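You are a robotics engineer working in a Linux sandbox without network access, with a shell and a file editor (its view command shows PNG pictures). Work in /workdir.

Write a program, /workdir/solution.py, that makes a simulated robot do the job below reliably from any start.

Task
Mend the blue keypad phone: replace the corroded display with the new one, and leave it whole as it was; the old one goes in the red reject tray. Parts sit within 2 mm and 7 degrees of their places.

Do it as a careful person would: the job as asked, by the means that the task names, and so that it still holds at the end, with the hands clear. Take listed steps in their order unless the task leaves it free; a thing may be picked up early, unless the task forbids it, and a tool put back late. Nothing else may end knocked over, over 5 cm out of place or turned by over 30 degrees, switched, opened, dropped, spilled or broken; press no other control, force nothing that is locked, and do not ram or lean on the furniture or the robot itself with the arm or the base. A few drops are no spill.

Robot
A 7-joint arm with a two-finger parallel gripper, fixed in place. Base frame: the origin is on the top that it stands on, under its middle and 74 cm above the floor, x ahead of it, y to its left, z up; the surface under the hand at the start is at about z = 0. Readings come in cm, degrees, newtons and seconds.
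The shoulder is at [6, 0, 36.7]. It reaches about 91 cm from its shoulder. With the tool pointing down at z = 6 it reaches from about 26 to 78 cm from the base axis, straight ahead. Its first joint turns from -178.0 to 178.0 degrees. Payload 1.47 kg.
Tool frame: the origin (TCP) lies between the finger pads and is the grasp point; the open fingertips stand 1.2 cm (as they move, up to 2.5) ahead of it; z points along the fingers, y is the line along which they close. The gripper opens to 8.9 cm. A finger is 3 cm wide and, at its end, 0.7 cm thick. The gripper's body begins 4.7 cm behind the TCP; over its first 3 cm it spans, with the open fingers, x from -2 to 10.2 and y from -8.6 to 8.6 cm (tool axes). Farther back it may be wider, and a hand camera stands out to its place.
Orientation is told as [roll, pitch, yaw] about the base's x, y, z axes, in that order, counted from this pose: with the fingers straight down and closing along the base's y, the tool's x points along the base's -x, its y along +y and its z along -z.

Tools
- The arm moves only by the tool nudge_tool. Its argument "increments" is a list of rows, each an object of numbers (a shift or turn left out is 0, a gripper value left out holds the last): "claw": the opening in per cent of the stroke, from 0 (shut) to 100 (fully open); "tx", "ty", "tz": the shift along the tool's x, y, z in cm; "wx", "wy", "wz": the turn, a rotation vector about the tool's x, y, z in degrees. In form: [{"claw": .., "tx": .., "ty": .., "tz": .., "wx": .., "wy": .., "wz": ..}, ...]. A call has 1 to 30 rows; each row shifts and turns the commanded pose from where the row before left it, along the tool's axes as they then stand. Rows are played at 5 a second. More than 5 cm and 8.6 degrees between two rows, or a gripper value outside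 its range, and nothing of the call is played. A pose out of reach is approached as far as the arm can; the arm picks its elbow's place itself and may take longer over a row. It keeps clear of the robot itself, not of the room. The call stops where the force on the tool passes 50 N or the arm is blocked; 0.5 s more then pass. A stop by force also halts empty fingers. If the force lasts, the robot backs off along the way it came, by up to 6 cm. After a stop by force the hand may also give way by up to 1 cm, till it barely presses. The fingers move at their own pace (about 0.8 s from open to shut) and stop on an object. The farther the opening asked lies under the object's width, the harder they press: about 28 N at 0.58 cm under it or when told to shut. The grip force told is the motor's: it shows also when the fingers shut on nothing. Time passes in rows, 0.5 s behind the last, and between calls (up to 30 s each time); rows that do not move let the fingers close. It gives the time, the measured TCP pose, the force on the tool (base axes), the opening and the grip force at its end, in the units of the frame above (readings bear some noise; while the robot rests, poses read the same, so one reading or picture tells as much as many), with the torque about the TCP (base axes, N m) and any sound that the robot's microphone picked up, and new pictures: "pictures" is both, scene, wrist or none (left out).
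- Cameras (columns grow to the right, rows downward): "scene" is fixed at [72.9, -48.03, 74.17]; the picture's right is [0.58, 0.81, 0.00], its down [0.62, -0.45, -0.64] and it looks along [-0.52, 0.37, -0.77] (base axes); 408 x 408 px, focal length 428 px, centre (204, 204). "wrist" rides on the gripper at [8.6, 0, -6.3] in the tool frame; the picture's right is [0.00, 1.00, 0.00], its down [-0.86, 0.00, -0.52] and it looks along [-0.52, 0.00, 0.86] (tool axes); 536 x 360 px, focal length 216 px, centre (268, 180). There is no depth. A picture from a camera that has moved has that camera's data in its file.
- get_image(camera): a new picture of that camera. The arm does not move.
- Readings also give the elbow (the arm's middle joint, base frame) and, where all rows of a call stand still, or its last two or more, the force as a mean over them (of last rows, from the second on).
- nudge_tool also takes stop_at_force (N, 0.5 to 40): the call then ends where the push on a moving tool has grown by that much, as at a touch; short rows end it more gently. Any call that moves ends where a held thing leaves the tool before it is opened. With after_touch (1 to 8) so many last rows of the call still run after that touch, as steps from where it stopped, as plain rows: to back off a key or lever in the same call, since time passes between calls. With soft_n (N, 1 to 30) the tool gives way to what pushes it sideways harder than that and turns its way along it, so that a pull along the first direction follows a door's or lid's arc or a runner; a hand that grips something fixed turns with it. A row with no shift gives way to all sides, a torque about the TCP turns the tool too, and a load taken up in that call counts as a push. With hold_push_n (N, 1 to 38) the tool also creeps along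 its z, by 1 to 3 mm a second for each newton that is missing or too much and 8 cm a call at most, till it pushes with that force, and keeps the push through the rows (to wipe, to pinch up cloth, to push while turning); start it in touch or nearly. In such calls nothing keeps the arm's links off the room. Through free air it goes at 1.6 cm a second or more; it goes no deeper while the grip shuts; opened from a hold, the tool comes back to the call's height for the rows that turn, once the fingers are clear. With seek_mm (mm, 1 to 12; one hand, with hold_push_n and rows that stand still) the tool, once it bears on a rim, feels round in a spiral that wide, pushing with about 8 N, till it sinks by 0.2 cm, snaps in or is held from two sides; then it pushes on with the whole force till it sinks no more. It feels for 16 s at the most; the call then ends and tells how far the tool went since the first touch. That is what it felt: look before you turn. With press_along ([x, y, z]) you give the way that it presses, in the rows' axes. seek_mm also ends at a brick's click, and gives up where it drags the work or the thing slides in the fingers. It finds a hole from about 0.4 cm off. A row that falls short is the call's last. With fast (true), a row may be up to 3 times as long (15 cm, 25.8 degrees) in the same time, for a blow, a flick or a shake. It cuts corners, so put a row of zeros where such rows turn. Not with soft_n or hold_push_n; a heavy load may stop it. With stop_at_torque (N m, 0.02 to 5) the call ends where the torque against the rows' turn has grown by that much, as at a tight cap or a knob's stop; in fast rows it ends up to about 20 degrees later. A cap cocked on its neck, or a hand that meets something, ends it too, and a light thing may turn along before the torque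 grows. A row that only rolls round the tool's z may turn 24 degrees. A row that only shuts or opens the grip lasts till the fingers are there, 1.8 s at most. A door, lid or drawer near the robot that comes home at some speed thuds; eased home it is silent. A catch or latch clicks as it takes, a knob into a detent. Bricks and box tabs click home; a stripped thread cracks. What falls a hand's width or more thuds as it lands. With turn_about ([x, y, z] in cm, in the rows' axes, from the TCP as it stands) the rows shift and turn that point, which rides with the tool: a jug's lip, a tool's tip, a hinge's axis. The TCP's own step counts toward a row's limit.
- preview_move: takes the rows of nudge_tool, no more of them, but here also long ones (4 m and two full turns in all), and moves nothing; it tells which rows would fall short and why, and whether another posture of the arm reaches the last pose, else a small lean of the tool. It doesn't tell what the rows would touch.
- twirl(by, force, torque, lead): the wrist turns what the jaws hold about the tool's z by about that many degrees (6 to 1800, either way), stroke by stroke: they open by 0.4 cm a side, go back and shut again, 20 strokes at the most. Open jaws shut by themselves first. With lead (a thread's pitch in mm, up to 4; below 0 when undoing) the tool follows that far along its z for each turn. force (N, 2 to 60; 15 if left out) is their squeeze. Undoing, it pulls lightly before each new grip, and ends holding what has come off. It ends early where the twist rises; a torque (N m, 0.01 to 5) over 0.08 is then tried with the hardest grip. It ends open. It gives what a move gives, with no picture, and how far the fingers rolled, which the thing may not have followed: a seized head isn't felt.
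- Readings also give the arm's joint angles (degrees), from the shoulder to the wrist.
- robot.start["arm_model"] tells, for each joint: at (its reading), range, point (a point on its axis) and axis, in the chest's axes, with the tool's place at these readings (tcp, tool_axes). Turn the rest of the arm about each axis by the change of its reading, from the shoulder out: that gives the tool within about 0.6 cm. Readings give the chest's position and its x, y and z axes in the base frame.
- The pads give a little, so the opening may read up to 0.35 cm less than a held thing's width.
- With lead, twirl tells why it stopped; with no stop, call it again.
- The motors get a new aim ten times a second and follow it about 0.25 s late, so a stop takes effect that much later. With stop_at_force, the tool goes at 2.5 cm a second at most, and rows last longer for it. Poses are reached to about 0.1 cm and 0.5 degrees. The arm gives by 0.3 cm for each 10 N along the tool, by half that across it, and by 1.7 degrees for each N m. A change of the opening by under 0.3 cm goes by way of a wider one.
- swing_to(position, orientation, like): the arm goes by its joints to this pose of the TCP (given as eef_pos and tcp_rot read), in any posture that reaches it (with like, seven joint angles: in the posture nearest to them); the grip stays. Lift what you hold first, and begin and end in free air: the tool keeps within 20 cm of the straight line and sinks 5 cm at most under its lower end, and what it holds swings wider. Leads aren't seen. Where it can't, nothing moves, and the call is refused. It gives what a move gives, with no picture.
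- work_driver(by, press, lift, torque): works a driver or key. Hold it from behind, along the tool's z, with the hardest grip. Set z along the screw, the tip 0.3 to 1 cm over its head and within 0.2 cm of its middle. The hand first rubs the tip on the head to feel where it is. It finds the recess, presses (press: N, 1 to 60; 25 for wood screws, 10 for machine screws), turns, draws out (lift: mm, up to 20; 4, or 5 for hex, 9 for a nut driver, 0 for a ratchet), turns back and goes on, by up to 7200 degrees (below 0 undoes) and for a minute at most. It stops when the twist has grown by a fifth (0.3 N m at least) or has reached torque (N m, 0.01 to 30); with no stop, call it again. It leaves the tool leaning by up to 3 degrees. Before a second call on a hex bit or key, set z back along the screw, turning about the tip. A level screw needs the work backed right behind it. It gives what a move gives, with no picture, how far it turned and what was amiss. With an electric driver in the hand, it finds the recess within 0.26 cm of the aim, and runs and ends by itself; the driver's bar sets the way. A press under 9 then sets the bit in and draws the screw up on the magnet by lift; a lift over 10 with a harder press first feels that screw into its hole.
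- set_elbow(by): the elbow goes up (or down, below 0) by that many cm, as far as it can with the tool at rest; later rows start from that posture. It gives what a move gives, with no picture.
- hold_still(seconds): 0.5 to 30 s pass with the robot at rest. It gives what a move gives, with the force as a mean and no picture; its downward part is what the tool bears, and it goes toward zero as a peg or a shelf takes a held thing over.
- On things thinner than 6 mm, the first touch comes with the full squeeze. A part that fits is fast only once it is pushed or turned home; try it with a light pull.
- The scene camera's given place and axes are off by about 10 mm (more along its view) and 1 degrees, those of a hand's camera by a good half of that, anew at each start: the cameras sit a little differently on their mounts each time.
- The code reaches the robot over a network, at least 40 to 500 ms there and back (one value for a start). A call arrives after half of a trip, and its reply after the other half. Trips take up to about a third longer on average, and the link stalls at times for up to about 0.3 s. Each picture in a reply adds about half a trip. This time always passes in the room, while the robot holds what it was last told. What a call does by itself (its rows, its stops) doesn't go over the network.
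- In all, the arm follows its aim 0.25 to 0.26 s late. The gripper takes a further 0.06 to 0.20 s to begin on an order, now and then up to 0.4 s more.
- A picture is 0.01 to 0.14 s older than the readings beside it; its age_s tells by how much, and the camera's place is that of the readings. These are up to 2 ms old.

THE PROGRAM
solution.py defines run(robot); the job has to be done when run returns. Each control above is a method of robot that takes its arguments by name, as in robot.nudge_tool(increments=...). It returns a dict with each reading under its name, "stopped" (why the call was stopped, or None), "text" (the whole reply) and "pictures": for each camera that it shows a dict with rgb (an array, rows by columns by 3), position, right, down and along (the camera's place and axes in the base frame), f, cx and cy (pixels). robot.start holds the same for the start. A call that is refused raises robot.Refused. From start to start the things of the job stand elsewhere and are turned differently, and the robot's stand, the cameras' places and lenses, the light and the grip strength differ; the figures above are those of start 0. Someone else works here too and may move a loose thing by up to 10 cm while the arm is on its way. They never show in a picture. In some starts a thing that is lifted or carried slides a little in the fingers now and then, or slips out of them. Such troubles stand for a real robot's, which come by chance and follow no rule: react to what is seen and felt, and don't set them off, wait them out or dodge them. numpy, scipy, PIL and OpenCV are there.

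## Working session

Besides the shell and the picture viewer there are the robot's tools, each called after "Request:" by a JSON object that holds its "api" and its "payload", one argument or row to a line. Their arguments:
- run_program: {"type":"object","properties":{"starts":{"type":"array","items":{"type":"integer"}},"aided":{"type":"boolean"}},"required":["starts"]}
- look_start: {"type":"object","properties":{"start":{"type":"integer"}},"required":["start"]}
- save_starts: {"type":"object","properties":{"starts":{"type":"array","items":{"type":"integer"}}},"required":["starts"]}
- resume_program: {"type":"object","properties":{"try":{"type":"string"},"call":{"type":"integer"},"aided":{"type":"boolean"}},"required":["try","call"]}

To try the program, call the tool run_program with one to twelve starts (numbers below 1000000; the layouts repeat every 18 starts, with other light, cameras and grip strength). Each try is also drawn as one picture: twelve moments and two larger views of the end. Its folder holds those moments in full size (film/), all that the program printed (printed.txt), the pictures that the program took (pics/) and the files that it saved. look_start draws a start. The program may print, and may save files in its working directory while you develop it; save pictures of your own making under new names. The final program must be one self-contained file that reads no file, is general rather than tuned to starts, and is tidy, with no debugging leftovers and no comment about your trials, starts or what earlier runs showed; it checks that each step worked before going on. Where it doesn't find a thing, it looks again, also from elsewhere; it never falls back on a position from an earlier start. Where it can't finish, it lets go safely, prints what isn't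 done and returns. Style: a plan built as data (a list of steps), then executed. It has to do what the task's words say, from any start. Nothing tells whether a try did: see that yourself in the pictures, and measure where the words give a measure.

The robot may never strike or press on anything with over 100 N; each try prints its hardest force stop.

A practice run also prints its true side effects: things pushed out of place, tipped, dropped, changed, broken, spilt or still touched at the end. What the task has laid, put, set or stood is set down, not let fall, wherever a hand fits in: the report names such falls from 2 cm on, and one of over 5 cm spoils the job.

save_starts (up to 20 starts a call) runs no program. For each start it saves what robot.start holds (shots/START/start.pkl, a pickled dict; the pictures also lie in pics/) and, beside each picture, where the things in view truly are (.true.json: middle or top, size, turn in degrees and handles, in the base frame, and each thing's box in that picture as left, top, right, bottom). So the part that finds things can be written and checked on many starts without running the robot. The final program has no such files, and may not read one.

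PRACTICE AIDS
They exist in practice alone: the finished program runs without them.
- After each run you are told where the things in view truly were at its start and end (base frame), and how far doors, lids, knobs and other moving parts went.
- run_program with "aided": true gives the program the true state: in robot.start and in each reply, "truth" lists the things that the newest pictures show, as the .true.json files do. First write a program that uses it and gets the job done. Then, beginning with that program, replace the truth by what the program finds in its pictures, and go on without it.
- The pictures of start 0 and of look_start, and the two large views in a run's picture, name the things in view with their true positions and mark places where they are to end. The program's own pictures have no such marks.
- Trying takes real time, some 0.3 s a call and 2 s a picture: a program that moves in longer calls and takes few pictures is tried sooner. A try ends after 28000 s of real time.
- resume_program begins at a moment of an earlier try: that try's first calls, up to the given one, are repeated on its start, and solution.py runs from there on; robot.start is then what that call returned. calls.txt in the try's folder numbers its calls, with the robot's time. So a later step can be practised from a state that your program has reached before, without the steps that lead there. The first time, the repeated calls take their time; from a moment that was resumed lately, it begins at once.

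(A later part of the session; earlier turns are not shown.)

```bash
cd /workdir; cat src/p4*
```

```text
# ---------------------------------------------------------------- the things and how to hold them

# A grip closes on "width" with the fingertips "tip" above the part's underside, at (x, y) in its frame.
# It closes across the part, or "endwise".  The hand may "lean" about the line of closing, or stand "skew" so that
# the part turns as the fingers close.  With "feel" the fingertips first touch down on what is below.
# A round part counts as turned by "spin" without having moved.
Grip = namedtuple("Grip", "width tip x y endwise lean skew feel cost spin", defaults=(0, 0, False, 0, 0, False, 0, 0))
# A grasp adds the tool's pose in the part's frame, the part's pose in the tool's once held, and the opening.
Grasp = namedtuple("Grasp", "grip frame held opening")


def long_grips(width, tips):
    return [Grip(width, tip, x, cost=abs(x) + rank) for rank, tip in enumerate(tips)
            for x in (0, -1.2, 1.2, -2.5, 2.5, -4, 4)]


def slab_grips(across, along):
    return [Grip(width, tip, x, 0, endwise, lean, skew, False,
                 endwise + abs(x) + 2 * rank + abs(skew) / 4 + (1 + abs(lean) / 15 if lean else 0))
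            for width, endwise in ((across, False), (along, True))
            for lean in (0, *range(-50, -5, 5), *range(10, 55, 5))
            for rank, tip in enumerate((-0.45, 0.08) if lean else (0.15, 0.3))
            for x in (0, -0.8, 0.8, -1.5, 1.5) for skew in (0, -8, 8)]


BOARD_GRIPS = (long_grips(4.5, (-0.35, -0.15))
               + [Grip(2.6, tip, -1.0, -0.6, feel=True, cost=cost) for tip, cost in ((0.12, 2.5), (0.22, 4))]
               + [Grip(4.5, 0.1, x, feel=True, cost=3 + rank / 4) for rank, x in enumerate((2.5, 0, -2.5, 4))]
               + [Grip(4.5, 0.05, lean=lean, feel=True, cost=5) for lean in (-20, 20)])
SPEAKER_GRIPS = [Grip(1.8, tip, cost=cost, spin=spin) for tip, cost in ((0.2, 0), (0.26, 1))
                 for spin in range(0, 360, 20)]


def grasps(grips):
    """Grasps for each grip, from either end and with a wide or narrow opening, sorted by width and opening."""
    groups = {}
    for grip, side, play in itertools.product(grips, (0, 180), (1.0, 0.5)):
        anchor = 1.5 * np.clip(grip.lean / 45, -1, 1)
        height = grip.tip + (1.5 - abs(anchor)) * np.sin(np.radians(abs(grip.lean)))
        spot = pose(yaw=90 * grip.endwise) @ pose(grip.x, grip.y, height, yaw=side)
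        hand = pose(pitch=grip.lean) @ DOWN @ pose(x=-anchor, z=-fingertip(grip.width))
        grasp = Grasp(grip._replace(cost=grip.cost + 2 * (1 - play)), spot @ pose(yaw=grip.skew + grip.spin) @ hand,
                      inverse(spot @ hand), grip.width + play + abs(grip.skew) / 30)
        groups.setdefault((grip.width, grasp.opening), []).append(grasp)
    return groups


def fits_phone(grip):
    """Whether a part held this way can be put into the phone."""
    return not (grip.endwise or grip.lean or grip.skew or grip.feel) and abs(grip.x) < 0.3 * grip.width


class Seat:
    """A part's place in the phone, and how the hand camera saw it there from the tool pose that took it out.

    The part may latch there, or lie inside a rib of that height, on which the fingertips come to rest.
    """

    def __init__(self, frame, latches=False, rib=-np.inf):
        self.frame, self.latches, self.rib = frame, latches, rib
        self.seen = self.tool = None


class Thing:
    """Something on the bench: the shapes it may have, its latest pose, its seat, and where it may lie flat.

    A part that is hard to grip on the table, or in the way there, has a base: another part on which it is laid.
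    """

    def __init__(self, name, shapes, margin=0.05, grips=(), seat=None, ledges=(), base=None):
        self.name, self.shapes, self.shape, self.margin = name, shapes, shapes[0], margin
        self.grasps, self.seat, self.base = grasps(grips), seat, base
        self.ledges = [0, *ledges, *([seat.frame[2, 3]] if seat else [])]
        self.frame = None
        self.sure = self.seated = False
        self.failed_grips, self.dead_ends = [], []

    @property
    def levels(self):
        return np.array(self.ledges + ([self.base.perch()[2, 3]] if self.base else []))

    def perch(self):
        """Where another part rests on this one when it lies on the table."""
        return pose(1.8, 0, self.shape.solids[:, 2, 1].max() + 0.1)

    def resting(self, frame):
        """The level pose that a measured one stands for, if the thing lies flat on something known; else None."""
        height = self.levels[np.argmin(np.abs(self.levels - frame[2, 3]))]
        return levelled(frame, height) if abs(height - frame[2, 3]) < 0.25 and tilt(frame) < 12 else None

    def lies_flat(self):
        return self.resting(self.frame) is not None

    def may_slide(self):
        return self.frame[2, 3] == 0 or not self.lies_flat()

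    def solids(self):
        return self.frame @ self.shape.frame, self.shape.solids

    def corners(self):
        frame, extents = self.solids()
        return place(frame, np.concatenate([corners(extent) for extent in extents]))


Load = namedtuple("Load", "part grasp held")
TRAY_FLOOR, PLATE_TOP, STAND_TOP = 0.4, 0.7, 1.27
WALL = (-200, 200), (31, 60), (0, 100)  # in the frame of the phone's fixture, which is screwed to the bench
BACK = pose(z=-3.5)
CELL = 0.5
CRUISE = 2.9
SAG = 0.45  # room left under a load, whose end may droop if it slides in the fingers


class Bench:
    """Where everything is, and where there is room."""

    def __init__(self):
        window = Seat(pose(-3, 0, 2.0), rib=0.15)
        self.phone = Thing("phone", [PHONE])
        self.cover = Thing("battery cover", [COVER], grips=long_grips(5.6, (0.1, 0.4)), seat=Seat(pose(z=3.3), True))
        self.battery = Thing("battery", [BATTERY], grips=slab_grips(3.8, 5.4),
                             seat=Seat(pose(1.8, 0, 3.3)), ledges=[PLATE_TOP], base=self.cover)
        self.housing = Thing("inner housing", [HOUSING, EMPTY_HOUSING], grips=long_grips(5.4, (0.4, 0.8)),
                             seat=Seat(pose(z=1.9), True))
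        self.board = Thing("circuit board", [BOARD], grips=BOARD_GRIPS, seat=Seat(pose(z=2.5)), base=self.housing)
        self.speaker = Thing("speaker", [SPEAKER], grips=SPEAKER_GRIPS,
                             seat=Seat(pose(-3.8, 0, 2.6), rib=0.27), ledges=[PLATE_TOP])
        self.old_display = Thing("corroded display", [OLD_DISPLAY], grips=slab_grips(3.8, 4.4),
                                 seat=window, ledges=[TRAY_FLOOR])
        self.new_display = Thing("new display", [NEW_DISPLAY], grips=slab_grips(3.8, 4.4),
                                 seat=window, ledges=[STAND_TOP])
        self.stand = Thing("display stand", [STAND], margin=0.1)
        self.tray = Thing("reject tray", [TRAY], margin=0.3)
        self.leaflet = Thing("leaflet", [LEAFLET], margin=1.0)
        self.things = list(vars(self).values())
        marks = np.arange(-REACH, REACH, CELL)
        self.cells = np.dstack([*np.meshgrid(marks, marks), np.zeros((len(marks),) * 2)])
        self.table = np.zeros(self.cells.shape[:2], bool)

    def others(self, thing):
        return [other for other in self.things if other is not thing and other.frame is not None]

    def obstacles(self, skip=None, floor=0.0, margin=0.0):
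        groups = [boxes(np.eye(4), PEDESTAL, max(margin, 0.3)),
                  boxes(np.eye(4), [((-200, 200), (-200, 200), (-10, floor))])]
        groups += [] if self.phone.frame is None else [boxes(self.phone.frame, [WALL])]
        groups += [boxes(*thing.solids(), max(margin, thing.margin)) for thing in self.others(skip)]
        return Boxes(*map(np.concatenate, zip(*groups)))

    def has_room(self, tools, part, *widths):
        """For each tool pose, whether the hand can be there with its fingers at these openings."""
        hand = HAND + [extent for width in widths for extent in fingers(width)]
        return in_reach(tools) & ~collides(tools, hand, self.obstacles(part))

    def passable(self, tools, width, load):
        """For each tool pose, whether hand and load pass well clear of everything, and above all loose things."""
        blocked = collides(tools, HAND + fingers(width), self.obstacles(load and load.part, CRUISE, 0.35))
        if load:
            blocked |= collides(raised(tools @ load.held, -SAG), load.part.shape.solids,
                                self.obstacles(load.part, CRUISE - SAG, 0.35))
        return in_reach(tools) & ~blocked

    def free_grasps(self, part, frame):
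        """The grasps for which the hand has room on its way in to a part in this pose, each with its cost."""
        for (width, opening), group in part.grasps.items():
            tools = frame @ np.array([grasp.frame for grasp in group])
            free = np.flatnonzero(self.has_room(tools, part, width, opening))
            for back in (3.5, 2.2, 1.0):
                free = free[self.has_room(tools[free] @ pose(z=-back), part, opening)] if len(free) else free
            if len(free):
                bulk = HAND + [extent for extent in fingers(opening) if extent[2][1] < 0]
                tight = sum(1.0 * collides(tools[free], bulk, self.obstacles(part), gap) for gap in (0.3, 0.6, 1.0))
                costs = tight + np.abs(polar(tools[free])[:, 5]) / 60
                for grip, tool in part.failed_grips:
                    same_way = (tools[free, :3, :3] * tool[:3, :3]).sum(axis=(1, 2)) > 2.8
                    costs += 2 * same_way + 1.5 * (grip.width == width)
                yield from ((group[index].grip.cost + cost, group[index]) for index, cost in zip(free, costs))

    def ways(self, start, goal, width, load=None):
        """Free ways from start to goal, low ones first.  A hand that starts in a tight spot may work out of it."""
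        first, last = polar(start), polar(goal)

        def is_free(stations):
            free = self.passable(from_polar(stations), width, load)
            return free | ((effort(first, stations) < 3) & (np.cumsum(free) == 0) & tight_start & free.any())

        tight_start, tight_goal = ~self.passable(np.array([start, goal]), width, load)
        for rise in () if tight_goal else (1.0, 4.0, 12.0) if load else (12.0,):
            plain = (route for route in plain_routes(first, last, rise)
                     if is_free(np.concatenate([steps(*ends) for ends in zip(route, route[1:])])).all())
            yield from map(legs, itertools.islice(plain, 0, 7, 3))
            route = winding_route(first, last, rise, is_free)
            if route:
                yield legs(route)

    def over(self, tool, load, way_in=SINK):
        """The nearest pose back along the way in at which the load can be carried, or None."""
        tools = twist(np.outer(np.arange(1.0, 5, 0.1), [*-way_in, 0, 0, 0])) @ tool
        free = np.flatnonzero(self.passable(tools, load.grasp.grip.width, load))
        return tools[free[1]] if len(free) > 1 else None

    def chart(self, view):
        """Note where a view shows bare table top."""
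        pixels = view.project(self.cells.reshape(-1, 3)).reshape(*self.table.shape, 2)
        steep = np.linalg.norm(self.cells - view.frame[:3, 3], axis=2) < 2.5 * view.frame[2, 3]
        self.table |= steep & (sample(view.evidence("table", 1.0), pixels) > 0.3)

    def gaps(self, part, points, taken=()):
        """How far each of these rows of points is from the table's edge and from things other than the part."""
        free = cv2.morphologyEx(self.table.astype(np.uint8), cv2.MORPH_CLOSE, np.ones((3, 3)))
        for outline in [thing.corners() for thing in self.others(part)] + list(taken):
            cv2.fillConvexPoly(free, cv2.convexHull(np.round((outline[:, :2] + REACH) / CELL).astype(np.int32)), 0)
        return sample(CELL * cv2.distanceTransform(free, cv2.DIST_L2, 5), (points[..., :2] + REACH) / CELL + 0.5)

    def room(self, part, frames, taken=()):
        """The least gap around the part if it lay in each of these poses."""
        return self.gaps(part, place(frames, part.shape.edges[::2]), taken).min(axis=1)

    def parking(self, part, taken=()):
        """Free places on the table for a part, the best first: near, roomy and in line with the phone."""
        if part is self.housing:  # the board travels over the gap between them, and must not wedge in it
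            taken = [*taken, place(self.phone.frame, corners((PLATE.x, np.add(PLATE.y, (-2, 2)), PLATE.z)))]
        marks = np.arange(-42, 42, 1.5)
        spots = np.array(list(itertools.product(marks, marks, [0], [0], [0], (0, -35, 35, -70, 70, 90, 180))))
        frames = self.phone.frame @ twist(spots)
        room = self.room(part, frames, taken)
        detour = np.linalg.norm(frames[:, :2, 3] - part.frame[:2, 3], axis=1) + np.hypot(*spots[:, :2].T)
        bearing, radius = polar(frames @ DOWN).T[:2]
        swing, wanted = np.abs(bearing - polar(self.phone.frame @ DOWN)[0]), 1.7 + np.ptp(part.shape.edges[:, 0]) / 7
        cost = (detour / 2 + 5 * np.maximum(0, wanted - room) + np.abs(spots[:, 5]) / 5
                + np.maximum(0, 26 - radius) + np.maximum(0, swing - 35) / 3)
        for dead_end in part.dead_ends:
            cost += 15 * (np.linalg.norm(frames[:, :2, 3] - dead_end[:2, 3], axis=1) < 8)
        usable = np.flatnonzero((room > 1.5) & (radius > 22))
        return frames[usable[np.argsort(cost[usable])][:1500]]

    def slides(self, part):
        """Ways for a part to slide, best first, each as its frame turned to face that way and the shifts."""
        core, slides = part.shape.solids[:1] + [(0.7, -0.7), (0.7, -0.7), (0, 0)], []
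        sides = (90, 180, 270) if part is self.board else (0, 90, 180, 270)  # the board's speaker lies loose in it
        for side, length in itertools.product(sides, (3.5, 6)):
            facing = part.frame @ pose(yaw=side)
            shifts = twist(np.outer(np.linspace(0, length, 10), [*levelled(facing)[:3, 0], 0, 0, 0]))
            end = shifts[-1] @ part.frame
            stays_up = self.gaps(part, end[None, None, :3, 3]).min() > 1 or distance(end, self.phone.frame) < 11
            if stays_up and not collides(raised(shifts[3:] @ part.frame, 0.6), core, self.obstacles(part)).any():
                openness = np.minimum(self.gaps(part, place(end[None], part.shape.edges)), 3).mean()
                grippable = any(self.free_grasps(part, levelled(end))) or any(self.free_grasps(part, end))
                slides.append((openness + 3 * grippable + min(polar(end)[1], 26) / 3, facing, shifts))
        return [slide[1:] for slide in sorted(slides, key=lambda slide: -slide[0])]

    def shoves(self, part):
        """Strokes of the shut fingers, as tool poses, that have room and make a part slide."""
        for facing, shifts in self.slides(part):
            rear, flank, _ = np.abs(place(inverse(facing) @ part.frame, part.shape.edges)).max(axis=0)
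            for aside, depth, (turn, gap) in itertools.product((0, -0.4, 0.4, -0.8, 0.8), (0.6, 0.1),
                                                               ((90, 1.4), (-90, 1.4), (0, 2), (180, 2))):
                spot = facing @ pose(-rear, aside * flank)
                start = levelled(spot, max(spot[2, 3] - depth, 0.15) + fingertip(0)) @ pose(-gap, yaw=turn) @ DOWN
                if self.has_room(start[None], None, 0)[0] and self.has_room(shifts @ start, part, 0).all():
                    yield shifts @ start


# ---------------------------------------------------------------- where parts are to go

class Target:
    """A place for a part: the poses that will do, and a test whether the part is there."""
    base = None
    exact = False

    def __init__(self, bench, part):
        self.bench, self.part = bench, part

    def approaches(self, goals, load):
        """Goals at which the hand has room, no two alike, each with the tool pose to carry the load to."""
        bench, grasp = self.bench, load.grasp
        tools = raised(goals @ inverse(grasp.held), 0.1 if self.exact else 0.6)
        goals = goals[bench.has_room(tools, self.part, grasp.grip.width, grasp.opening)
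                      & bench.has_room(tools @ BACK, self.part, grasp.opening)
                      & (self.exact | (np.abs(polar(tools)[:, 5]) < 120))]
        while len(goals):
            goal = goals[0]
            over = bench.over(goal @ inverse(load.held), load)
            if over is not None:
                yield goal, over
            apart = np.linalg.norm(goals[:, :3, 3] - goal[:3, 3], axis=1)
            goals = goals[(apart > 0.9) | (goals[:, :3, 0] @ goal[:3, 0] < 0.9)]


class OnTable(Target):
    def goals(self):
        """Places with a straight way back to the phone first.  The cover leaves the nearest one to the housing."""
        bench, taken = self.bench, []
        if self.part is bench.cover and bench.housing.seated:
            taken = [place(spot, HOUSING.edges) for spot in bench.parking(bench.housing)[:1]]
        goals = bench.parking(self.part, taken)
        if self.part.seat.tool is None or not len(goals):
            return goals
        return goals[np.argsort(~self.lead_home(goals), kind="stable")]

    def lead_home(self, goals):
        """For each goal, whether the part can be held there as it is in its seat, and be brought straight over that."""
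        bench, part, seat = self.bench, self.part, self.part.seat
        load, width = Load(part, None, inverse(seat.tool) @ seat.seen), np.ptp(part.shape.edges[:, 1]) + 1
        tools = goals @ inverse(load.held)
        there, home = polar(raised(tools, seat.seen[2, 3] + 2.5)), polar(raised(seat.tool, 2.5))
        easy = bench.has_room(tools, part, width) & (np.abs(there[:, 5]) < max(60, abs(home[5]) + 10))
        for share in np.linspace(0, 0.9, 10):
            if easy.any():
                easy[easy] = bench.passable(from_polar(there[easy] * (1 - share) + home * share), width, load)
        return easy

    def reached(self):
        frame = self.part.frame
        return frame[2, 3] < 0.25 and tilt(frame) < 3 and self.bench.room(self.part, frame[None])[0] > 1.0


class Aside(OnTable):
    """A short way off from where the part lies now."""

    def __init__(self, bench, part):
        super().__init__(bench, part)
        self.origin = part.frame[:3, 3]

    def goals(self):
        goals = super().goals()
        apart = np.linalg.norm(goals[:, :3, 3] - self.origin, axis=1)
        return goals[(apart > 1) & (apart < 10)]


class OnBase(Target):
    """On top of another part, where the fingers can get below the edges of a thin one."""

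    def __init__(self, bench, part):
        super().__init__(bench, part)
        self.base = part.base

    def goals(self):
        return np.array([self.base.frame @ self.base.perch() @ pose(yaw=yaw) for yaw in (0, 180)])

    def reached(self):
        x, y, z = offset(self.goals()[0], self.part.frame)[:3]
        return abs(x) < 1.5 and abs(y) < 1.0 and abs(z) < 0.3 and tilt(self.part.frame) < 3


class InTray(Target):
    def __init__(self, bench, part):
        super().__init__(bench, part)
        self.base = bench.tray

    def inside(self, frames, margin):
        outline = place(inverse(self.base.frame) @ frames, self.part.shape.edges)
        return (np.abs(outline) < [5.7 - margin, 4.2 - margin, 1.6]).all(axis=(-2, -1))

    def goals(self):
        """Poses near the tray's middle first.  Tipped onto one end, the part can go where the hand must lean."""
        spots = np.array(list(itertools.product(np.arange(-3, 3.1, 0.75), np.arange(-1.5, 1.6, 0.75), [0],
                                                [0], [0], range(0, 360, 30))))
        tips = np.array([0, -10, 10, -20, 20, -30, 30])
        rests = np.array([pose(z=TRAY_FLOOR + 2.2 * np.sin(np.radians(abs(tip))), pitch=tip) for tip in tips])
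        level = self.base.frame @ twist(spots)
        turn = np.degrees(np.arccos(np.clip(level[:, :3, 0] @ self.part.frame[:3, 0], -1, 1)))
        cost = (np.hypot(*spots[:, :2].T) + turn / 60)[:, None] + np.abs(tips) / 8
        usable = self.inside(level, 0.7)
        return (level[usable, None] @ rests).reshape(-1, 4, 4)[np.argsort(cost[usable].ravel())]

    def reached(self):
        return self.inside(self.part.frame, -0.3) and self.part.frame[2, 3] > TRAY_FLOOR / 2


class InPhone(Target):
    exact = True

    def goals(self):
        return (self.bench.phone.frame @ self.part.seat.frame)[None]

    def miss(self, frame):
        """By how much a pose is off the seat: sideways and upward at the worst point, and upward on average."""
        edges = self.part.shape.edges
        shift = place(inverse(self.part.seat.seen) @ frame, edges) - edges
        return np.linalg.norm(shift[:, :2], axis=1).max(), shift[:, 2].max(), shift[:, 2].mean()

    def reached(self):
        return self.part.seated
```

```bash
cd /workdir; sed -n 280,340p src/p5.py
```

```text
    def choose(self, part, target):
        """The best grasp and stop with which the part can be taken and brought on, and the way to it; or None."""
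        bench, arm, goals, tries = self.bench, self.arm, {}, 0
        for grasp, stop in self.options(part, target):
            tool, load = part.frame @ grasp.frame, Load(part, grasp, grasp.held)
            clear = bench.over(tool, load, tool[:3, 2])
            if clear is None or not bench.passable((tool @ BACK)[None], grasp.opening, None)[0]:
                continue
            if stop not in goals:
                goals[stop] = stop.goals()
            places = list(itertools.islice(stop.approaches(goals[stop], load), 4))
            if not places:
                continue
            if abs(arm.width - grasp.opening) > 0.3:
                arm.set_opening(grasp.opening)
            there_and_back = [tool[None], clear[None]]
            way = self.way_to(tool @ BACK, grasp.opening, there_and_back)
            for goal, over in places if way is not None else ():
                carry = next(bench.ways(clear, over, grasp.grip.width, load), None)
                if carry is not None and arm.can_drive([*way, clear[None], *carry, (goal @ inverse(grasp.held))[None]]):
                    return grasp, way, stop
            tries += 1
            if tries == 30:
                break
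        return None

    def take(self, part, grasp, way):
        """Go to the part, look at it once more, grip it and lift it."""
        arm, grip, expected = self.arm, grasp.grip, part.frame
        part.failed_grips.append((grip, expected @ grasp.frame))
        arm.set_opening(grasp.opening)
        self.drive(way)
        if not self.confirm(part, self.look()) or distance(part.frame, expected) > 0.8:
            raise Trouble(f"the {part.name} is not where it was")
        tool, part.sure = part.frame @ grasp.frame, False
        arm.move(tool @ pose(z=-2.0))
        touched = arm.reach_in(tool) if part.lies_flat() and not grip.feel else arm.feel(tool, tool[:3, 2], 0.4)
        miss = offset(tool, arm.pose)
        if miss[2] < (-0.3 if touched else min(-0.3, 1.3 * grip.tip)):
            raise Trouble(f"the fingers did not get down beside the {part.name}")
        if part.seat.seen is None:
            part.seat.seen, part.seat.tool = self.close_up(part, part.frame), tool
        part.seated = False
        arm.set_opening(grip.width - 0.6)
        if not -0.35 < arm.width - grip.width < 0.45:
            arm.set_opening(grasp.opening)
            raise Trouble(f"the fingers did not close on the {part.name}")
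        self.load = Load(part, grasp, pose(x=-miss[0], z=-miss[2]) @ grasp.held)
        part.failed_grips.clear()
        clear = self.bench.over(arm.pose, self.load, tool[:3, 2])
        arm.move(arm.pose @ pose(z=-1.0), 0.12)
        self.check_load()
        if clear is not None:
            arm.move(clear, 0.5)

    # ---- putting

    def carry(self, target):
        """Bring the load over the best free goal of the target; gives that goal."""
        self.load.part.frame = self.arm.pose @ self.load.held
        for goal, over in itertools.islice(target.approaches(target.goals(), self.load), 6):
```

```bash
cd /workdir; cat src/p1.py
```

```text
"""Mend the blue keypad phone: swap its corroded display for the new one and close it again.

Lengths are in cm, angles in degrees and forces in newtons.  Poses are 4 x 4 matrices in the
robot's base frame.  The frame of a thing lies in the middle of its underside, with x along it.
"""
import contextlib
import itertools
from collections import namedtuple

import cv2
import numpy as np
from scipy.optimize import least_squares
from scipy.spatial.transform import Rotation

RANDOM = np.random.default_rng(1)


class Trouble(Exception):
    """Something that keeps a step from being done."""


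class Slip(Trouble):
    """The held part has left the fingers."""


class Blocked(Trouble):
    """The hand did not get where it was sent."""


class Lost(Trouble):
    """A thing was not found, wherever it was looked for."""


# ---------------------------------------------------------------- poses

def twist(vector):
    """Pose(s) from a shift and a rotation vector."""
    vector = np.asarray(vector, float)
    result = np.zeros(vector.shape[:-1] + (4, 4))
    result[..., :3, :3] = Rotation.from_rotvec(vector[..., 3:], degrees=True).as_matrix()
    result[..., :3, 3] = vector[..., :3]
    result[..., 3, 3] = 1
    return result


def pose(x=0.0, y=0.0, z=0.0, roll=0.0, pitch=0.0, yaw=0.0):
    return twist([x, y, z, roll, pitch, yaw])


def inverse(frame):
    return np.linalg.inv(frame)


def offset(origin, frame):
    """Shift and rotation vector that lead from origin to frame, in origin's axes."""
    step = inverse(origin) @ frame
    return np.r_[step[:3, 3], Rotation.from_matrix(step[:3, :3]).as_rotvec(degrees=True)]


def place(frame, points):
    """Points given in a frame (or in many frames), seen from outside it."""
    return points @ np.swapaxes(frame[..., :3, :3], -1, -2) + frame[..., None, :3, 3]


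def raised(frame, height):
    return pose(z=height) @ frame


def heading(frame):
    return np.degrees(np.arctan2(frame[1, 0], frame[0, 0]))


def tilt(frame):
    return np.degrees(np.arccos(min(1.0, abs(frame[2, 2]))))


def levelled(frame, height=0.0):
    return pose(frame[0, 3], frame[1, 3], height, yaw=heading(frame))


def distance(first, second):
    return np.linalg.norm(first[:3, 3] - second[:3, 3])


# ---------------------------------------------------------------- what the things look like

# A block's top shows its colour.  Its outline is "sharp" (good for measuring), "faint" or None.
Block = namedtuple("Block", "colour x y z outline corner", defaults=("sharp", 0.0))


def spaced(low, high, step):
    """Middles of equal cells, about one step long, between low and high."""
    count = max(1, int(round((high - low) / step)))
    return low + (np.arange(count) + 0.5) * (high - low) / count


def rim(block, step):
    """Points along the outline of a block, each with its outward direction."""
    (x0, x1), (y0, y1), corner = block.x, block.y, block.corner
    if 2 * corner >= x1 - x0 - 1e-6:
        angles = np.linspace(0, 2 * np.pi, max(8, int(12 * corner / step)), endpoint=False)
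        return [((x0 + x1) / 2 + corner * c, (y0 + y1) / 2 + corner * s, c, s)
                for c, s in zip(np.cos(angles), np.sin(angles))]
    cut = max(corner, 0.15)
    along = spaced(x0 + cut, x1 - cut, step) if x1 - x0 > 2 * cut else []
    across = spaced(y0 + cut, y1 - cut, 0.7 * step) if y1 - y0 > 2 * cut else []
    return ([(x, y, 0, side) for x in along for y, side in ((y0, -1), (y1, 1))]
            + [(x, y, side, 0) for y in across for x, side in ((x0, -1), (x1, 1))])


class Shape:
    """A thing made of blocks: coloured spots and edges to see it by, and solids to keep clear of.

    A small shape, which is easily matched by chance, has a handicap that is taken off its scores.
    """

    def __init__(self, blocks, clue, step, solids=None, frame=np.eye(4), handicap=0.0):
        self.clue, self.frame, self.handicap = clue, frame, handicap
        self.solids = np.array([block[1:4] for block in solids or blocks if block.z[1] > block.z[0]])
        spots, colours, edges = [], [], []
        for index, block in enumerate(blocks):
            grain = step / 2 if block.colour == clue and np.ptp(block.x) < 2 * step else step
            for x, y in itertools.product(spaced(*block.x, grain), spaced(*block.y, grain)):
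                covered = any(b.x[0] - 0.1 < x < b.x[1] + 0.1 and b.y[0] - 0.1 < y < b.y[1] + 0.1
                              for b in blocks[index + 1:])
                if block.colour and not covered:
                    spots.append((x, y, block.z[1]))
                    colours.append(block.colour)
            for x, y, out_x, out_y in rim(block, 0.7 * step) if block.outline else []:
                wall, sharp = block.z[1] - block.z[0], block.outline == "sharp"
                edges.append((x, y, block.z[1], out_x, out_y, -wall, sharp, index))
                if wall:
                    edges.append((x, y, block.z[0], out_x, out_y, wall, sharp, index))
        edges = np.array(edges)
        self.spots, self.colours = place(frame, np.array(spots)), np.array(colours)
        self.edges = place(frame, edges[:, :3])
        self.outward = np.c_[edges[:, 3:5], np.zeros(len(edges))] @ frame[:3, :3].T
        self.along = np.cross(frame[:3, 2], self.outward)
        self.wall = edges[:, 5]
        self.sharp = edges[:, 6] > 0
        self.block = edges[:, 7]


def span(first, second):
    return min(first, second), max(first, second)


def disc(radius, z):
    return Block(None, (-radius, radius), (-radius, radius), z, corner=radius)


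def slots(height):
    return [Block(None, (x - 0.07, x + 0.07), (-0.65, 0.65), (height, height), "faint")
            for x in (-4.7, -4.3, -3.9, -3.5, -3.1)]


CORNERS = list(itertools.product((-1, 1), repeat=2))
PLATE = Block("dark", (-9, 9), (-5, 5), (0, 0.7), corner=0.6)
SCREWS = [Block(None, span(7.82 * a, 8.4 * a), span(3.82 * b, 4.4 * b), (0.83, 0.83), corner=0.29)
          for a, b in CORNERS]
GUIDES = [Block("amber", span(x0 * a, x1 * a), span(y0 * b, y1 * b), (1.76, 1.76))
          for x0, x1, y0, y1 in ((6.21, 6.66, 1.12, 2.75), (4.53, 6.16, 2.78, 3.25)) for a, b in CORNERS]
FASCIA = Block(None, (-6.1, 6.1), (-2.7, 2.7), (0.8, 2.0), None)
KEYPAD = Block(None, (0.3, 4.9), (-2.1, 2.1), (2.0, 2.5), None)
PINS = [Block(None, (x - 0.15, x + 0.15), (y - 0.15, y + 0.15), (2.0, 2.8), None)
        for x, y in ((-0.3, 1.7), (5.3, -1.3))]
LID = Block("blue", (-6.1, 6.1), (-2.7, 2.7), (0.07, 0.7), corner=0.8)
SHELL = Block("grey", (-6.1, 6.1), (-2.7, 2.7), (-0.1, 1.34), corner=0.8)
BAY = [Block(None, span(1.8 + x0 * a, 1.8 + x1 * a), span(y0 * b, y1 * b), (1.4, 1.6), "faint")
       for x0, x1, y0, y1 in ((2.72, 2.86, 1.1, 2.06), (1.9, 2.86, 1.92, 2.06)) for a, b in CORNERS]
TAB = Block("orange", (1.39, 2.14), (-1.03, 1.03), (0.47, 0.47))
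CONE = disc(0.67, (0.5, 0.5))

PHONE = Shape([PLATE] + SCREWS + [LID._replace(z=(3.37, 4.0))], "blue", 1.0,
              [PLATE, FASCIA, KEYPAD] + PINS + [guide._replace(z=(0.8, 1.8)) for guide in GUIDES])
COVER = Shape([LID, Block("light", (0.7, 3.2), (-0.15, 0.15), (0.8, 0.8), "faint")] + slots(0.8), "blue", 0.8)
HOUSING = Shape([SHELL, Block(None, (-0.9, -0.06), (-1.9, 1.9), (1.4, 1.9), None),
                 Block("purple", (-0.06, 4.5), (-1.9, 1.9), (1.4, 1.87))] + slots(1.4), "purple", 0.8)
EMPTY_HOUSING = Shape([SHELL] + slots(1.4) + BAY, "grey", 0.8, handicap=0.1)
BATTERY = Shape([Block(None, (-2.7, 2.7), (-1.9, 1.9), (0, 0.47)),
                 Block(None, (-1.87, -1.86), (-1.9, 1.9), (0.47, 0.47)),
                 Block("purple", (-1.86, 2.7), (-1.9, 1.9), (0.47, 0.47), None)], "purple", 0.6)
BOARD = Shape([Block("red", (-5.5, 5.7), (-2.25, 2.25), (0, 0.04)),
               Block("light", (-2.2, 0.2), (-1.9, 0.7), (0.32, 0.32)),
               Block("light", (1.1, 3.7), (0.06, 1.75), (0.26, 0.26)),
               Block(None, (-4.9, -2.7), (-1.1, 1.1), (0.1, 0.27), None),
               Block("dark", (-4.2, -3.4), (-0.4, 0.4), (0.1, 0.6), None)], "red", 0.7)
SPEAKER = Shape([disc(0.885, (0, 0.5)), CONE, Block("dark", (-0.5, 0.5), (-0.5, 0.5), CONE.z, None)]
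                + [Block("silver", (x, x), (y, y), CONE.z, None) for x, y, _, _ in rim(disc(0.82, CONE.z), 0.6)],
                "dark", 0.5, handicap=0.15)
OLD_DISPLAY = Shape([Block("stained", (-2.2, 2.2), (-1.9, 1.9), (-0.03, 0.41)), TAB], "orange", 0.5)
NEW_DISPLAY = Shape([Block("light", (-2.2, 2.2), (-1.9, 1.9), (-0.03, 0.41)), TAB], "orange", 0.5)
LOOK_ALIKE = {OLD_DISPLAY: NEW_DISPLAY, NEW_DISPLAY: OLD_DISPLAY}
STAND = Shape([Block("light", (-3.5, 3.5), (-3.0, 3.0), (0, 0.5)),
               Block("light", (-1.6, 1.6), (-1.2, 1.2), (0.5, 1.1))], "light", 1.0)
TRAY = Shape([Block("red", (-6, 6), (-4.5, 4.5), (0, 2.0), corner=1.0)], "red", 1.0,
             [Block(None, (-6, 6), (-4.5, 4.5), (0, 0.4))]
             + [Block(None, span(5.6 * a, 6 * a), (-4.5, 4.5), (0, 2.0)) for a in (-1, 1)]
             + [Block(None, (-6, 6), span(4.1 * a, 4.5 * a), (0, 2.0)) for a in (-1, 1)])
LEAFLET = Shape([Block("table", (-21, 21), (-3, 0), (0, 0), None),
                 Block("paper", (-21, 21), (0.1, 9.7), (0, 0), "faint"),
                 Block("dark", (-14.5, -5.3), (3.3, 6.7), (0, 0), None),
                 Block("blue", (-13.5, -6.7), (5.5, 7.7), (0, 0), None),
                 Block("dark", (4.0, 16.3), (1.4, 8.2), (0, 0)),
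                 Block("blue", (5.9, 14.3), (2.9, 6.7), (0, 0))], "blue", 1.2,
                [Block(None, (-21, 21), (0, 30.5), (-8, 0))], pose(roll=61))
```

```bash
cd /workdir; cat src/p3.py
```

```text
# ---------------------------------------------------------------- the hand, its reach and its room

STROKE = 8.9
SHOULDER = np.array([6.0, 0.0, 36.7])
DOWN = pose(roll=180)
SINK = np.array([0, 0, -1.0])
HAND = [((-2.2, 2.2), (-4.8, 4.8), (-8, -4.7)), ((-3.2, 3.2), (-4.8, 4.8), (-14, -8)),      # palm
        ((-5.2, -2), (-1.9, 1.9), (-13.2, -7.7)), ((-1, 1), (-5.9, 5.9), (-16.2, -14)),    # fittings
        ((7, 10.6), (-1.6, 1.6), (-9.3, -5.5)), ((3, 8), (-0.7, 0.7), (-12.5, -7.7)),      # camera
        ((-4.2, 4.2), (-1.8, 1.8), (-30, -12)), ((-1.8, 1.8), (-4.2, 4.2), (-30, -12))]    # wrist
FINGER = [(1.5, 0.7, 0, 1.2), (1.5, 1.3, 1.2, 3.7), (1.2, 2.7, 3.7, 4.8), (1.2, 4.1, 4.8, 8.5)]
PLATFORM = np.array([(-13.2, 13.2), (-12.2, 21.4), (6.5, 10)])
PEDESTAL = [PLATFORM, ((-9, 9), (-9, 9), (0, 6.5)), ((0, 12), (-6, 6), (10, 45))]
Boxes = namedtuple("Boxes", "centres axes halves")


def fingertip(width):
    """How far the fingertips stand ahead of the TCP at this opening."""
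    return np.interp(width, [0, 2.67, 4.01, 4.87, 5.81, 7.1, STROKE], [2.43, 2.5, 2.42, 2.33, 2.15, 1.85, 1.22])


def fingers(width):
    tip, gap = fingertip(width), width / 2
    return [((-half, half), span(side * gap, side * (gap + thickness)), (tip - back, tip - front))
            for side in (-1, 1) for half, thickness, front, back in FINGER]


def corners(extent):
    return np.array(list(itertools.product(*extent)), float)


def boxes(frames, extents, margin=0.0):
    """The boxes that these extents make in each of the frames."""
    frames, extents = np.reshape(frames, (-1, 4, 4)), np.asarray(extents, float)
    return Boxes(place(frames, extents.mean(axis=2)).reshape(-1, 3),
                 frames[:, :3, :3].repeat(len(extents), axis=0),
                 np.tile(np.ptp(extents, axis=2) / 2 + margin, (len(frames), 1)))


def collides(frames, extents, obstacles, margin=0.0):
    """For each frame, whether a box that rides on it meets an obstacle (separating axis test)."""
    riders = boxes(frames, extents, margin)
    sizes = [np.einsum("kij,kj->ki", np.abs(group.axes), group.halves) for group in (riders, obstacles)]
    gaps = obstacles.centres - riders.centres[:, None]
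    i, j = np.nonzero((np.abs(gaps) < sizes[0][:, None] + sizes[1]).all(axis=2))
    own, other = riders.axes[i].swapaxes(1, 2), obstacles.axes[j].swapaxes(1, 2)
    axes = np.concatenate([own, other, np.cross(own[:, :, None], other[:, None]).reshape(-1, 9, 3)], axis=1)
    depth = (np.abs(axes @ riders.axes[i]) @ riders.halves[i][..., None]
             + np.abs(axes @ obstacles.axes[j]) @ obstacles.halves[j][..., None]
             - np.abs(axes @ gaps[i, j][..., None]))
    hit = np.zeros(len(riders.centres), bool)
    hit[i[(depth > -1e-9).all(axis=(1, 2))]] = True
    return hit.reshape(-1, len(extents)).any(axis=1)


def in_reach(frames):
    """Whether the arm can fold enough for each tool pose, without its elbow sticking far out behind."""
    upper_arm, forearm, hand, wrist_offset = 29.8, 35.1, 24.7, 7.6
    axis = frames[:, :3, 2]
    wrist = frames[:, :3, 3] - hand * axis - SHOULDER
    aside = wrist - axis * (wrist * axis).sum(axis=1, keepdims=True)
    wrist -= wrist_offset * aside / np.linalg.norm(aside, axis=1, keepdims=True)
    gap = np.linalg.norm(wrist, axis=1)
    bend = np.arccos(np.clip((upper_arm ** 2 + gap ** 2 - forearm ** 2) / (2 * upper_arm * gap), -1, 1))
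    overhang = -upper_arm * np.cos(np.arcsin(wrist[:, 2] / gap) + bend)
    return (gap > 14.1) & (gap < 61) & (overhang < 12) & (np.abs(polar(frames)[:, 5]) < 168)


# ---------------------------------------------------------------- ways for the hand

def polar(frames):
    """Bearing, radius and height about the first joint, two leans, and the camera's turn from outward."""
    x, y = frames[..., 0, 3] - SHOULDER[0], frames[..., 1, 3] - SHOULDER[1]
    bearing = np.degrees(np.arctan2(y, x))[..., None]
    turns = Rotation.from_matrix((twist(bearing * [0, 0, 0, 0, 0, -1]) @ frames @ DOWN)[..., :3, :3])
    return np.concatenate([bearing, np.stack([np.hypot(x, y), frames[..., 2, 3]], axis=-1),
                           turns.as_euler("XYZ", degrees=True)], axis=-1)


def from_polar(stations):
    swing = Rotation.from_rotvec(stations[..., :1] * [0, 0, 1], degrees=True)
    points = swing.apply(stations[..., [1, 0, 2]] * [1, 0, 1]) + SHOULDER * [1, 1, 0]
    turns = swing * Rotation.from_euler("XYZ", stations[..., 3:], degrees=True)
    return twist(np.concatenate([points, turns.as_rotvec(degrees=True)], axis=-1)) @ DOWN


def effort(first, second):
    """Length of the way between polar stations, with four degrees counting as a centimetre."""
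    change = second - first
    arc = np.radians(change[..., 0]) * np.maximum(first[..., 1], second[..., 1])
    turn = np.linalg.norm(change[..., 3:] + change[..., :1] * [0, 0, 1], axis=-1)
    return np.maximum(np.hypot(arc, np.hypot(change[..., 1], change[..., 2])), turn / 4)


def steps(first, second):
    """Closely spaced stations that lead from the first one to the second."""
    return np.linspace(first, second, int(1.25 * effort(first, second)) + 2)[1:]


def legs(stations):
    return [from_polar(steps(*ends)) for ends in zip(stations, stations[1:]) if effort(*ends) > 0.01]


def plain_routes(first, last, rise):
    """Routes between two stations: the direct one first, then higher and farther from the base."""
    routes = {}
    for lift, radius in itertools.product((-50, 0, rise / 2, rise), (0, 20, 23, 27, 33)):
        level = max(first[2], last[2]) + lift
        out, back = (np.r_[end[0], max(end[1], radius), max(end[2], level), end[3:]] for end in (first, last))
        for turn in ([], [np.r_[out[:3], back[3:]]], [np.r_[back[:3], out[3:]]]):
            stations = np.array([first, out, *turn, back, last])
            routes[stations.tobytes()] = stations
    return sorted(routes.values(), key=lambda route: effort(route[:-1], route[1:]).sum() + 3 * route[:, 2].max())


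def winding_route(first, last, rise, is_free):
    """A route through a narrow place, or None: trees grow at random from both ends until they meet."""
    low = np.minimum(first, last) - [20, 6, 0, 12, 12, 120]
    high = np.maximum(first, last) + [20, 8, rise, 12, 12, 120]
    trees, stride = ([[first]], [[last]]), [10, 2, 1 + rise / 4, 8, 8, 30]

    def grow(tree, aim):
        branch = tree[np.argmin(effort(np.array([branch[-1] for branch in tree]), aim))]
        stations = steps(branch[-1], aim)
        count = np.argmin([*is_free(stations), False])
        if count:
            tree.append([*branch, stations[count - 1]])
        return count > 0, count == len(stations)

    for turn in range(500):
        own, other = trees if turn % 2 else trees[::-1]
        scatter = RANDOM.normal(size=(12, 6)) * stride * RANDOM.choice((1, 1, 5))
        aims = np.clip(own[RANDOM.integers(len(own))][-1] + scatter, low, high)
        if grow(own, aims[np.argmax(is_free(aims))])[0] and grow(other, own[-1][-1])[1]:
            route, rest = [first], trees[0][-1][1:] + trees[1][-1][-2::-1]
            while rest:
                skip = max(i for i, stop in enumerate(rest) if i == 0 or is_free(steps(route[-1], stop)).all())
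                route, rest = route + [rest[skip]], rest[skip + 1:]
            return route
    return None


def line(start, goal, step):
    """Evenly spaced poses on the straight line from start to goal."""
    change = offset(start, goal)
    count = int(max(np.linalg.norm(change[:3]) / step, np.linalg.norm(change[3:]) / 4)) + 1
    return start @ twist(np.outer(np.arange(1, count + 1) / count, change))


def thinned(start, frames, step, turn):
    """As few of the frames as keep every step and turn within these limits."""
    kept = [start]
    for frame, following in zip(frames, frames[1:]):
        change = offset(kept[-1], following)
        if np.linalg.norm(change[:3]) > step or np.linalg.norm(change[3:]) > turn:
            kept.append(frame)
    return kept[1:] + [frames[-1]]


# ---------------------------------------------------------------- the robot

class Arm:
    """The robot's controls in terms of poses, with its latest readings."""

    def __init__(self, robot):
        self.robot = robot
        self.wrist, self.scene = Camera(), Camera()
        self.latches = 0
        self.read(robot.start)

    def listen(self, reply):
        """Keep count of the latches: one that takes snaps, one that lets go pops."""
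        self.latches += sum(row.count("snap") - row.count("pop")
                            for row in reply["text"].splitlines() if row.startswith("heard"))
        return reply

    def read(self, reply):
        turn = Rotation.from_euler("xyz", reply["tcp_rot"], degrees=True).as_rotvec(degrees=True)
        self.pose = twist(np.r_[reply["eef_pos"], turn]) @ pose(pitch=180)
        self.width, self.joints, self.elbow_height = reply["width"], np.array(reply["joint angles"]), reply["elbow"][2]
        self.listen(reply)

    def rows(self, frames):
        return [dict(zip(("tx", "ty", "tz", "wx", "wy", "wz"), map(float, offset(before, after))))
                for before, after in zip([self.pose, *frames], frames)]

    def play(self, rows, **options):
        """Play rows; tells whether they were stopped."""
        for first in range(0, len(rows), 30):
            reply = self.robot.nudge_tool(increments=rows[first:first + 30], **options)
            self.read(reply)
            if reply["stopped"]:
                if "left the tool" in reply["stopped"]:
                    raise Slip("the part slipped out of the fingers")
                return True
        return False

    def follow(self, frames):
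        if self.play(self.rows(frames)) or distance(self.pose, frames[-1]) > 0.8:
            raise Blocked("the hand did not get where it was sent")

    def move(self, goal, step=1.0):
        self.follow(line(self.pose, goal, step))

    def drive(self, way, step):
        """Follow the legs of a route, with a short rest at each corner so that it is not cut, and the elbow high."""
        frames = [self.pose]
        for leg in way:
            frames += thinned(frames[-1], leg, step, 7.7) + [leg[-1]]
        for first in range(1, len(frames) - 1, 4):
            self.follow(frames[first:-1][:4])
            leans_back = self.joints[1] < 0
            if self.elbow_height < (64 if leans_back else 52):
                self.lift_elbow()

    def can_drive(self, way):
        for coarseness in (1, 1.5, 2.5, 4):
            frames = [self.pose]
            for leg in way:
                frames += thinned(frames[-1], leg, 4 * coarseness, 15 * coarseness)
            if len(frames) <= 30:
                return "would fall short" not in self.listen(self.robot.preview_move(increments=self.rows(frames)))
        return False

    def feel(self, goal, direction, beyond, force=2.5):
        """Go to a pose and a little beyond, slowly at the end, until a touch; tells whether one came."""
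        near, far = (pose(*(length * np.asarray(direction))) @ goal for length in (-0.5, beyond))
        if (near[:3, 3] - self.pose[:3, 3]) @ direction > 0:
            frames = [*line(self.pose, near, 0.45), *line(near, far, 0.1)]
        else:
            frames = line(self.pose, far, 0.1)
        return self.play(self.rows(frames), stop_at_force=force)

    def reach_in(self, goal):
        """Go along the tool's axis to just the depth of a goal; tells whether a touch came first."""
        touched = self.feel(goal, goal[:3, 2], -0.1)
        for _ in range(4):
            gap = -float(offset(goal, self.pose)[2])
            if touched or not 0.03 < abs(gap) < 0.5:
                break
            touched = self.play([{"tz": gap / 2}] * 2, stop_at_force=2.5)
        return touched

    def shift(self, vector):
        """The row for a shift that is given in the base frame."""
        return dict(zip(("tx", "ty", "tz"), map(float, vector @ self.pose[:3, :3])))

    def sink(self, depth, force=2.5):
        """Go straight down in steps so small that the hand keeps its line; tells whether it touched."""
        return self.play([self.shift(0.1 * SINK)] * round(depth / 0.1), stop_at_force=force)

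    def line_up(self, goal, held):
        """Dip to a goal for the held part from just above, until the part is right on it."""
        self.move(raised(goal @ inverse(held), 0.3))
        touched = self.sink(0.3)
        for _ in range(6):
            miss = goal[:3, 3] - (self.pose @ held)[:3, 3]
            if touched or np.hypot(*miss[:2]) < 0.035:
                return
            touched = self.play([self.shift(miss * [0.6, 0.6, 1] - 0.3 * SINK)] + [self.shift(0.1 * SINK)] * 3,
                                stop_at_force=2.5)

    def is_wound(self):
        """Whether elbow or wrist have wandered far out of the arm's upright plane."""
        return np.abs(self.joints[[2, 4]]).max() > 40

    def lift_elbow(self):
        """Bring them nearer to it, with the tool at rest."""
        if self.is_wound():
            self.read(self.robot.set_elbow(by=15))

    def straighten(self, goal):
        """Swing them back into it, with the tool ending at a goal; tells whether the arm could."""
        bearing, *_, turn = polar(goal)
        angles = Rotation.from_matrix((goal @ pose(pitch=180))[:3, :3]).as_euler("xyz", degrees=True)
        with contextlib.suppress(self.robot.Refused):
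            self.read(self.robot.swing_to(position=goal[:3, 3].tolist(), orientation=angles.tolist(),
                                          like=[float(bearing), 0, 0, 160, 0, 20, -float(turn)]))
        return distance(self.pose, goal) < 1 and not self.is_wound()

    def set_opening(self, width, push=0.0):
        """Open or shut the fingers, after a push of that length along them."""
        self.play([{"tz": push}] * (push > 0) + [{"claw": float(np.clip(100 * width / STROKE, 0, 100))}] * 2)

    def picture(self, name, leeway=0.0):
        reply = self.listen(self.robot.get_image(camera=name))
        return View(reply["pictures"][name], getattr(self, name), leeway)

    def mask(self, view):
        """Leave the fingers and the robot's own platform out of a view of the wrist camera."""
        view.hide(corners(PLATFORM + [-0.8, 0.8]), 2)
        for extent in fingers(self.width):
            view.hide(place(self.pose, corners(extent)), 4)
        return view

    def look(self, leeway=0.0):
        return self.mask(self.picture("wrist", leeway))
```

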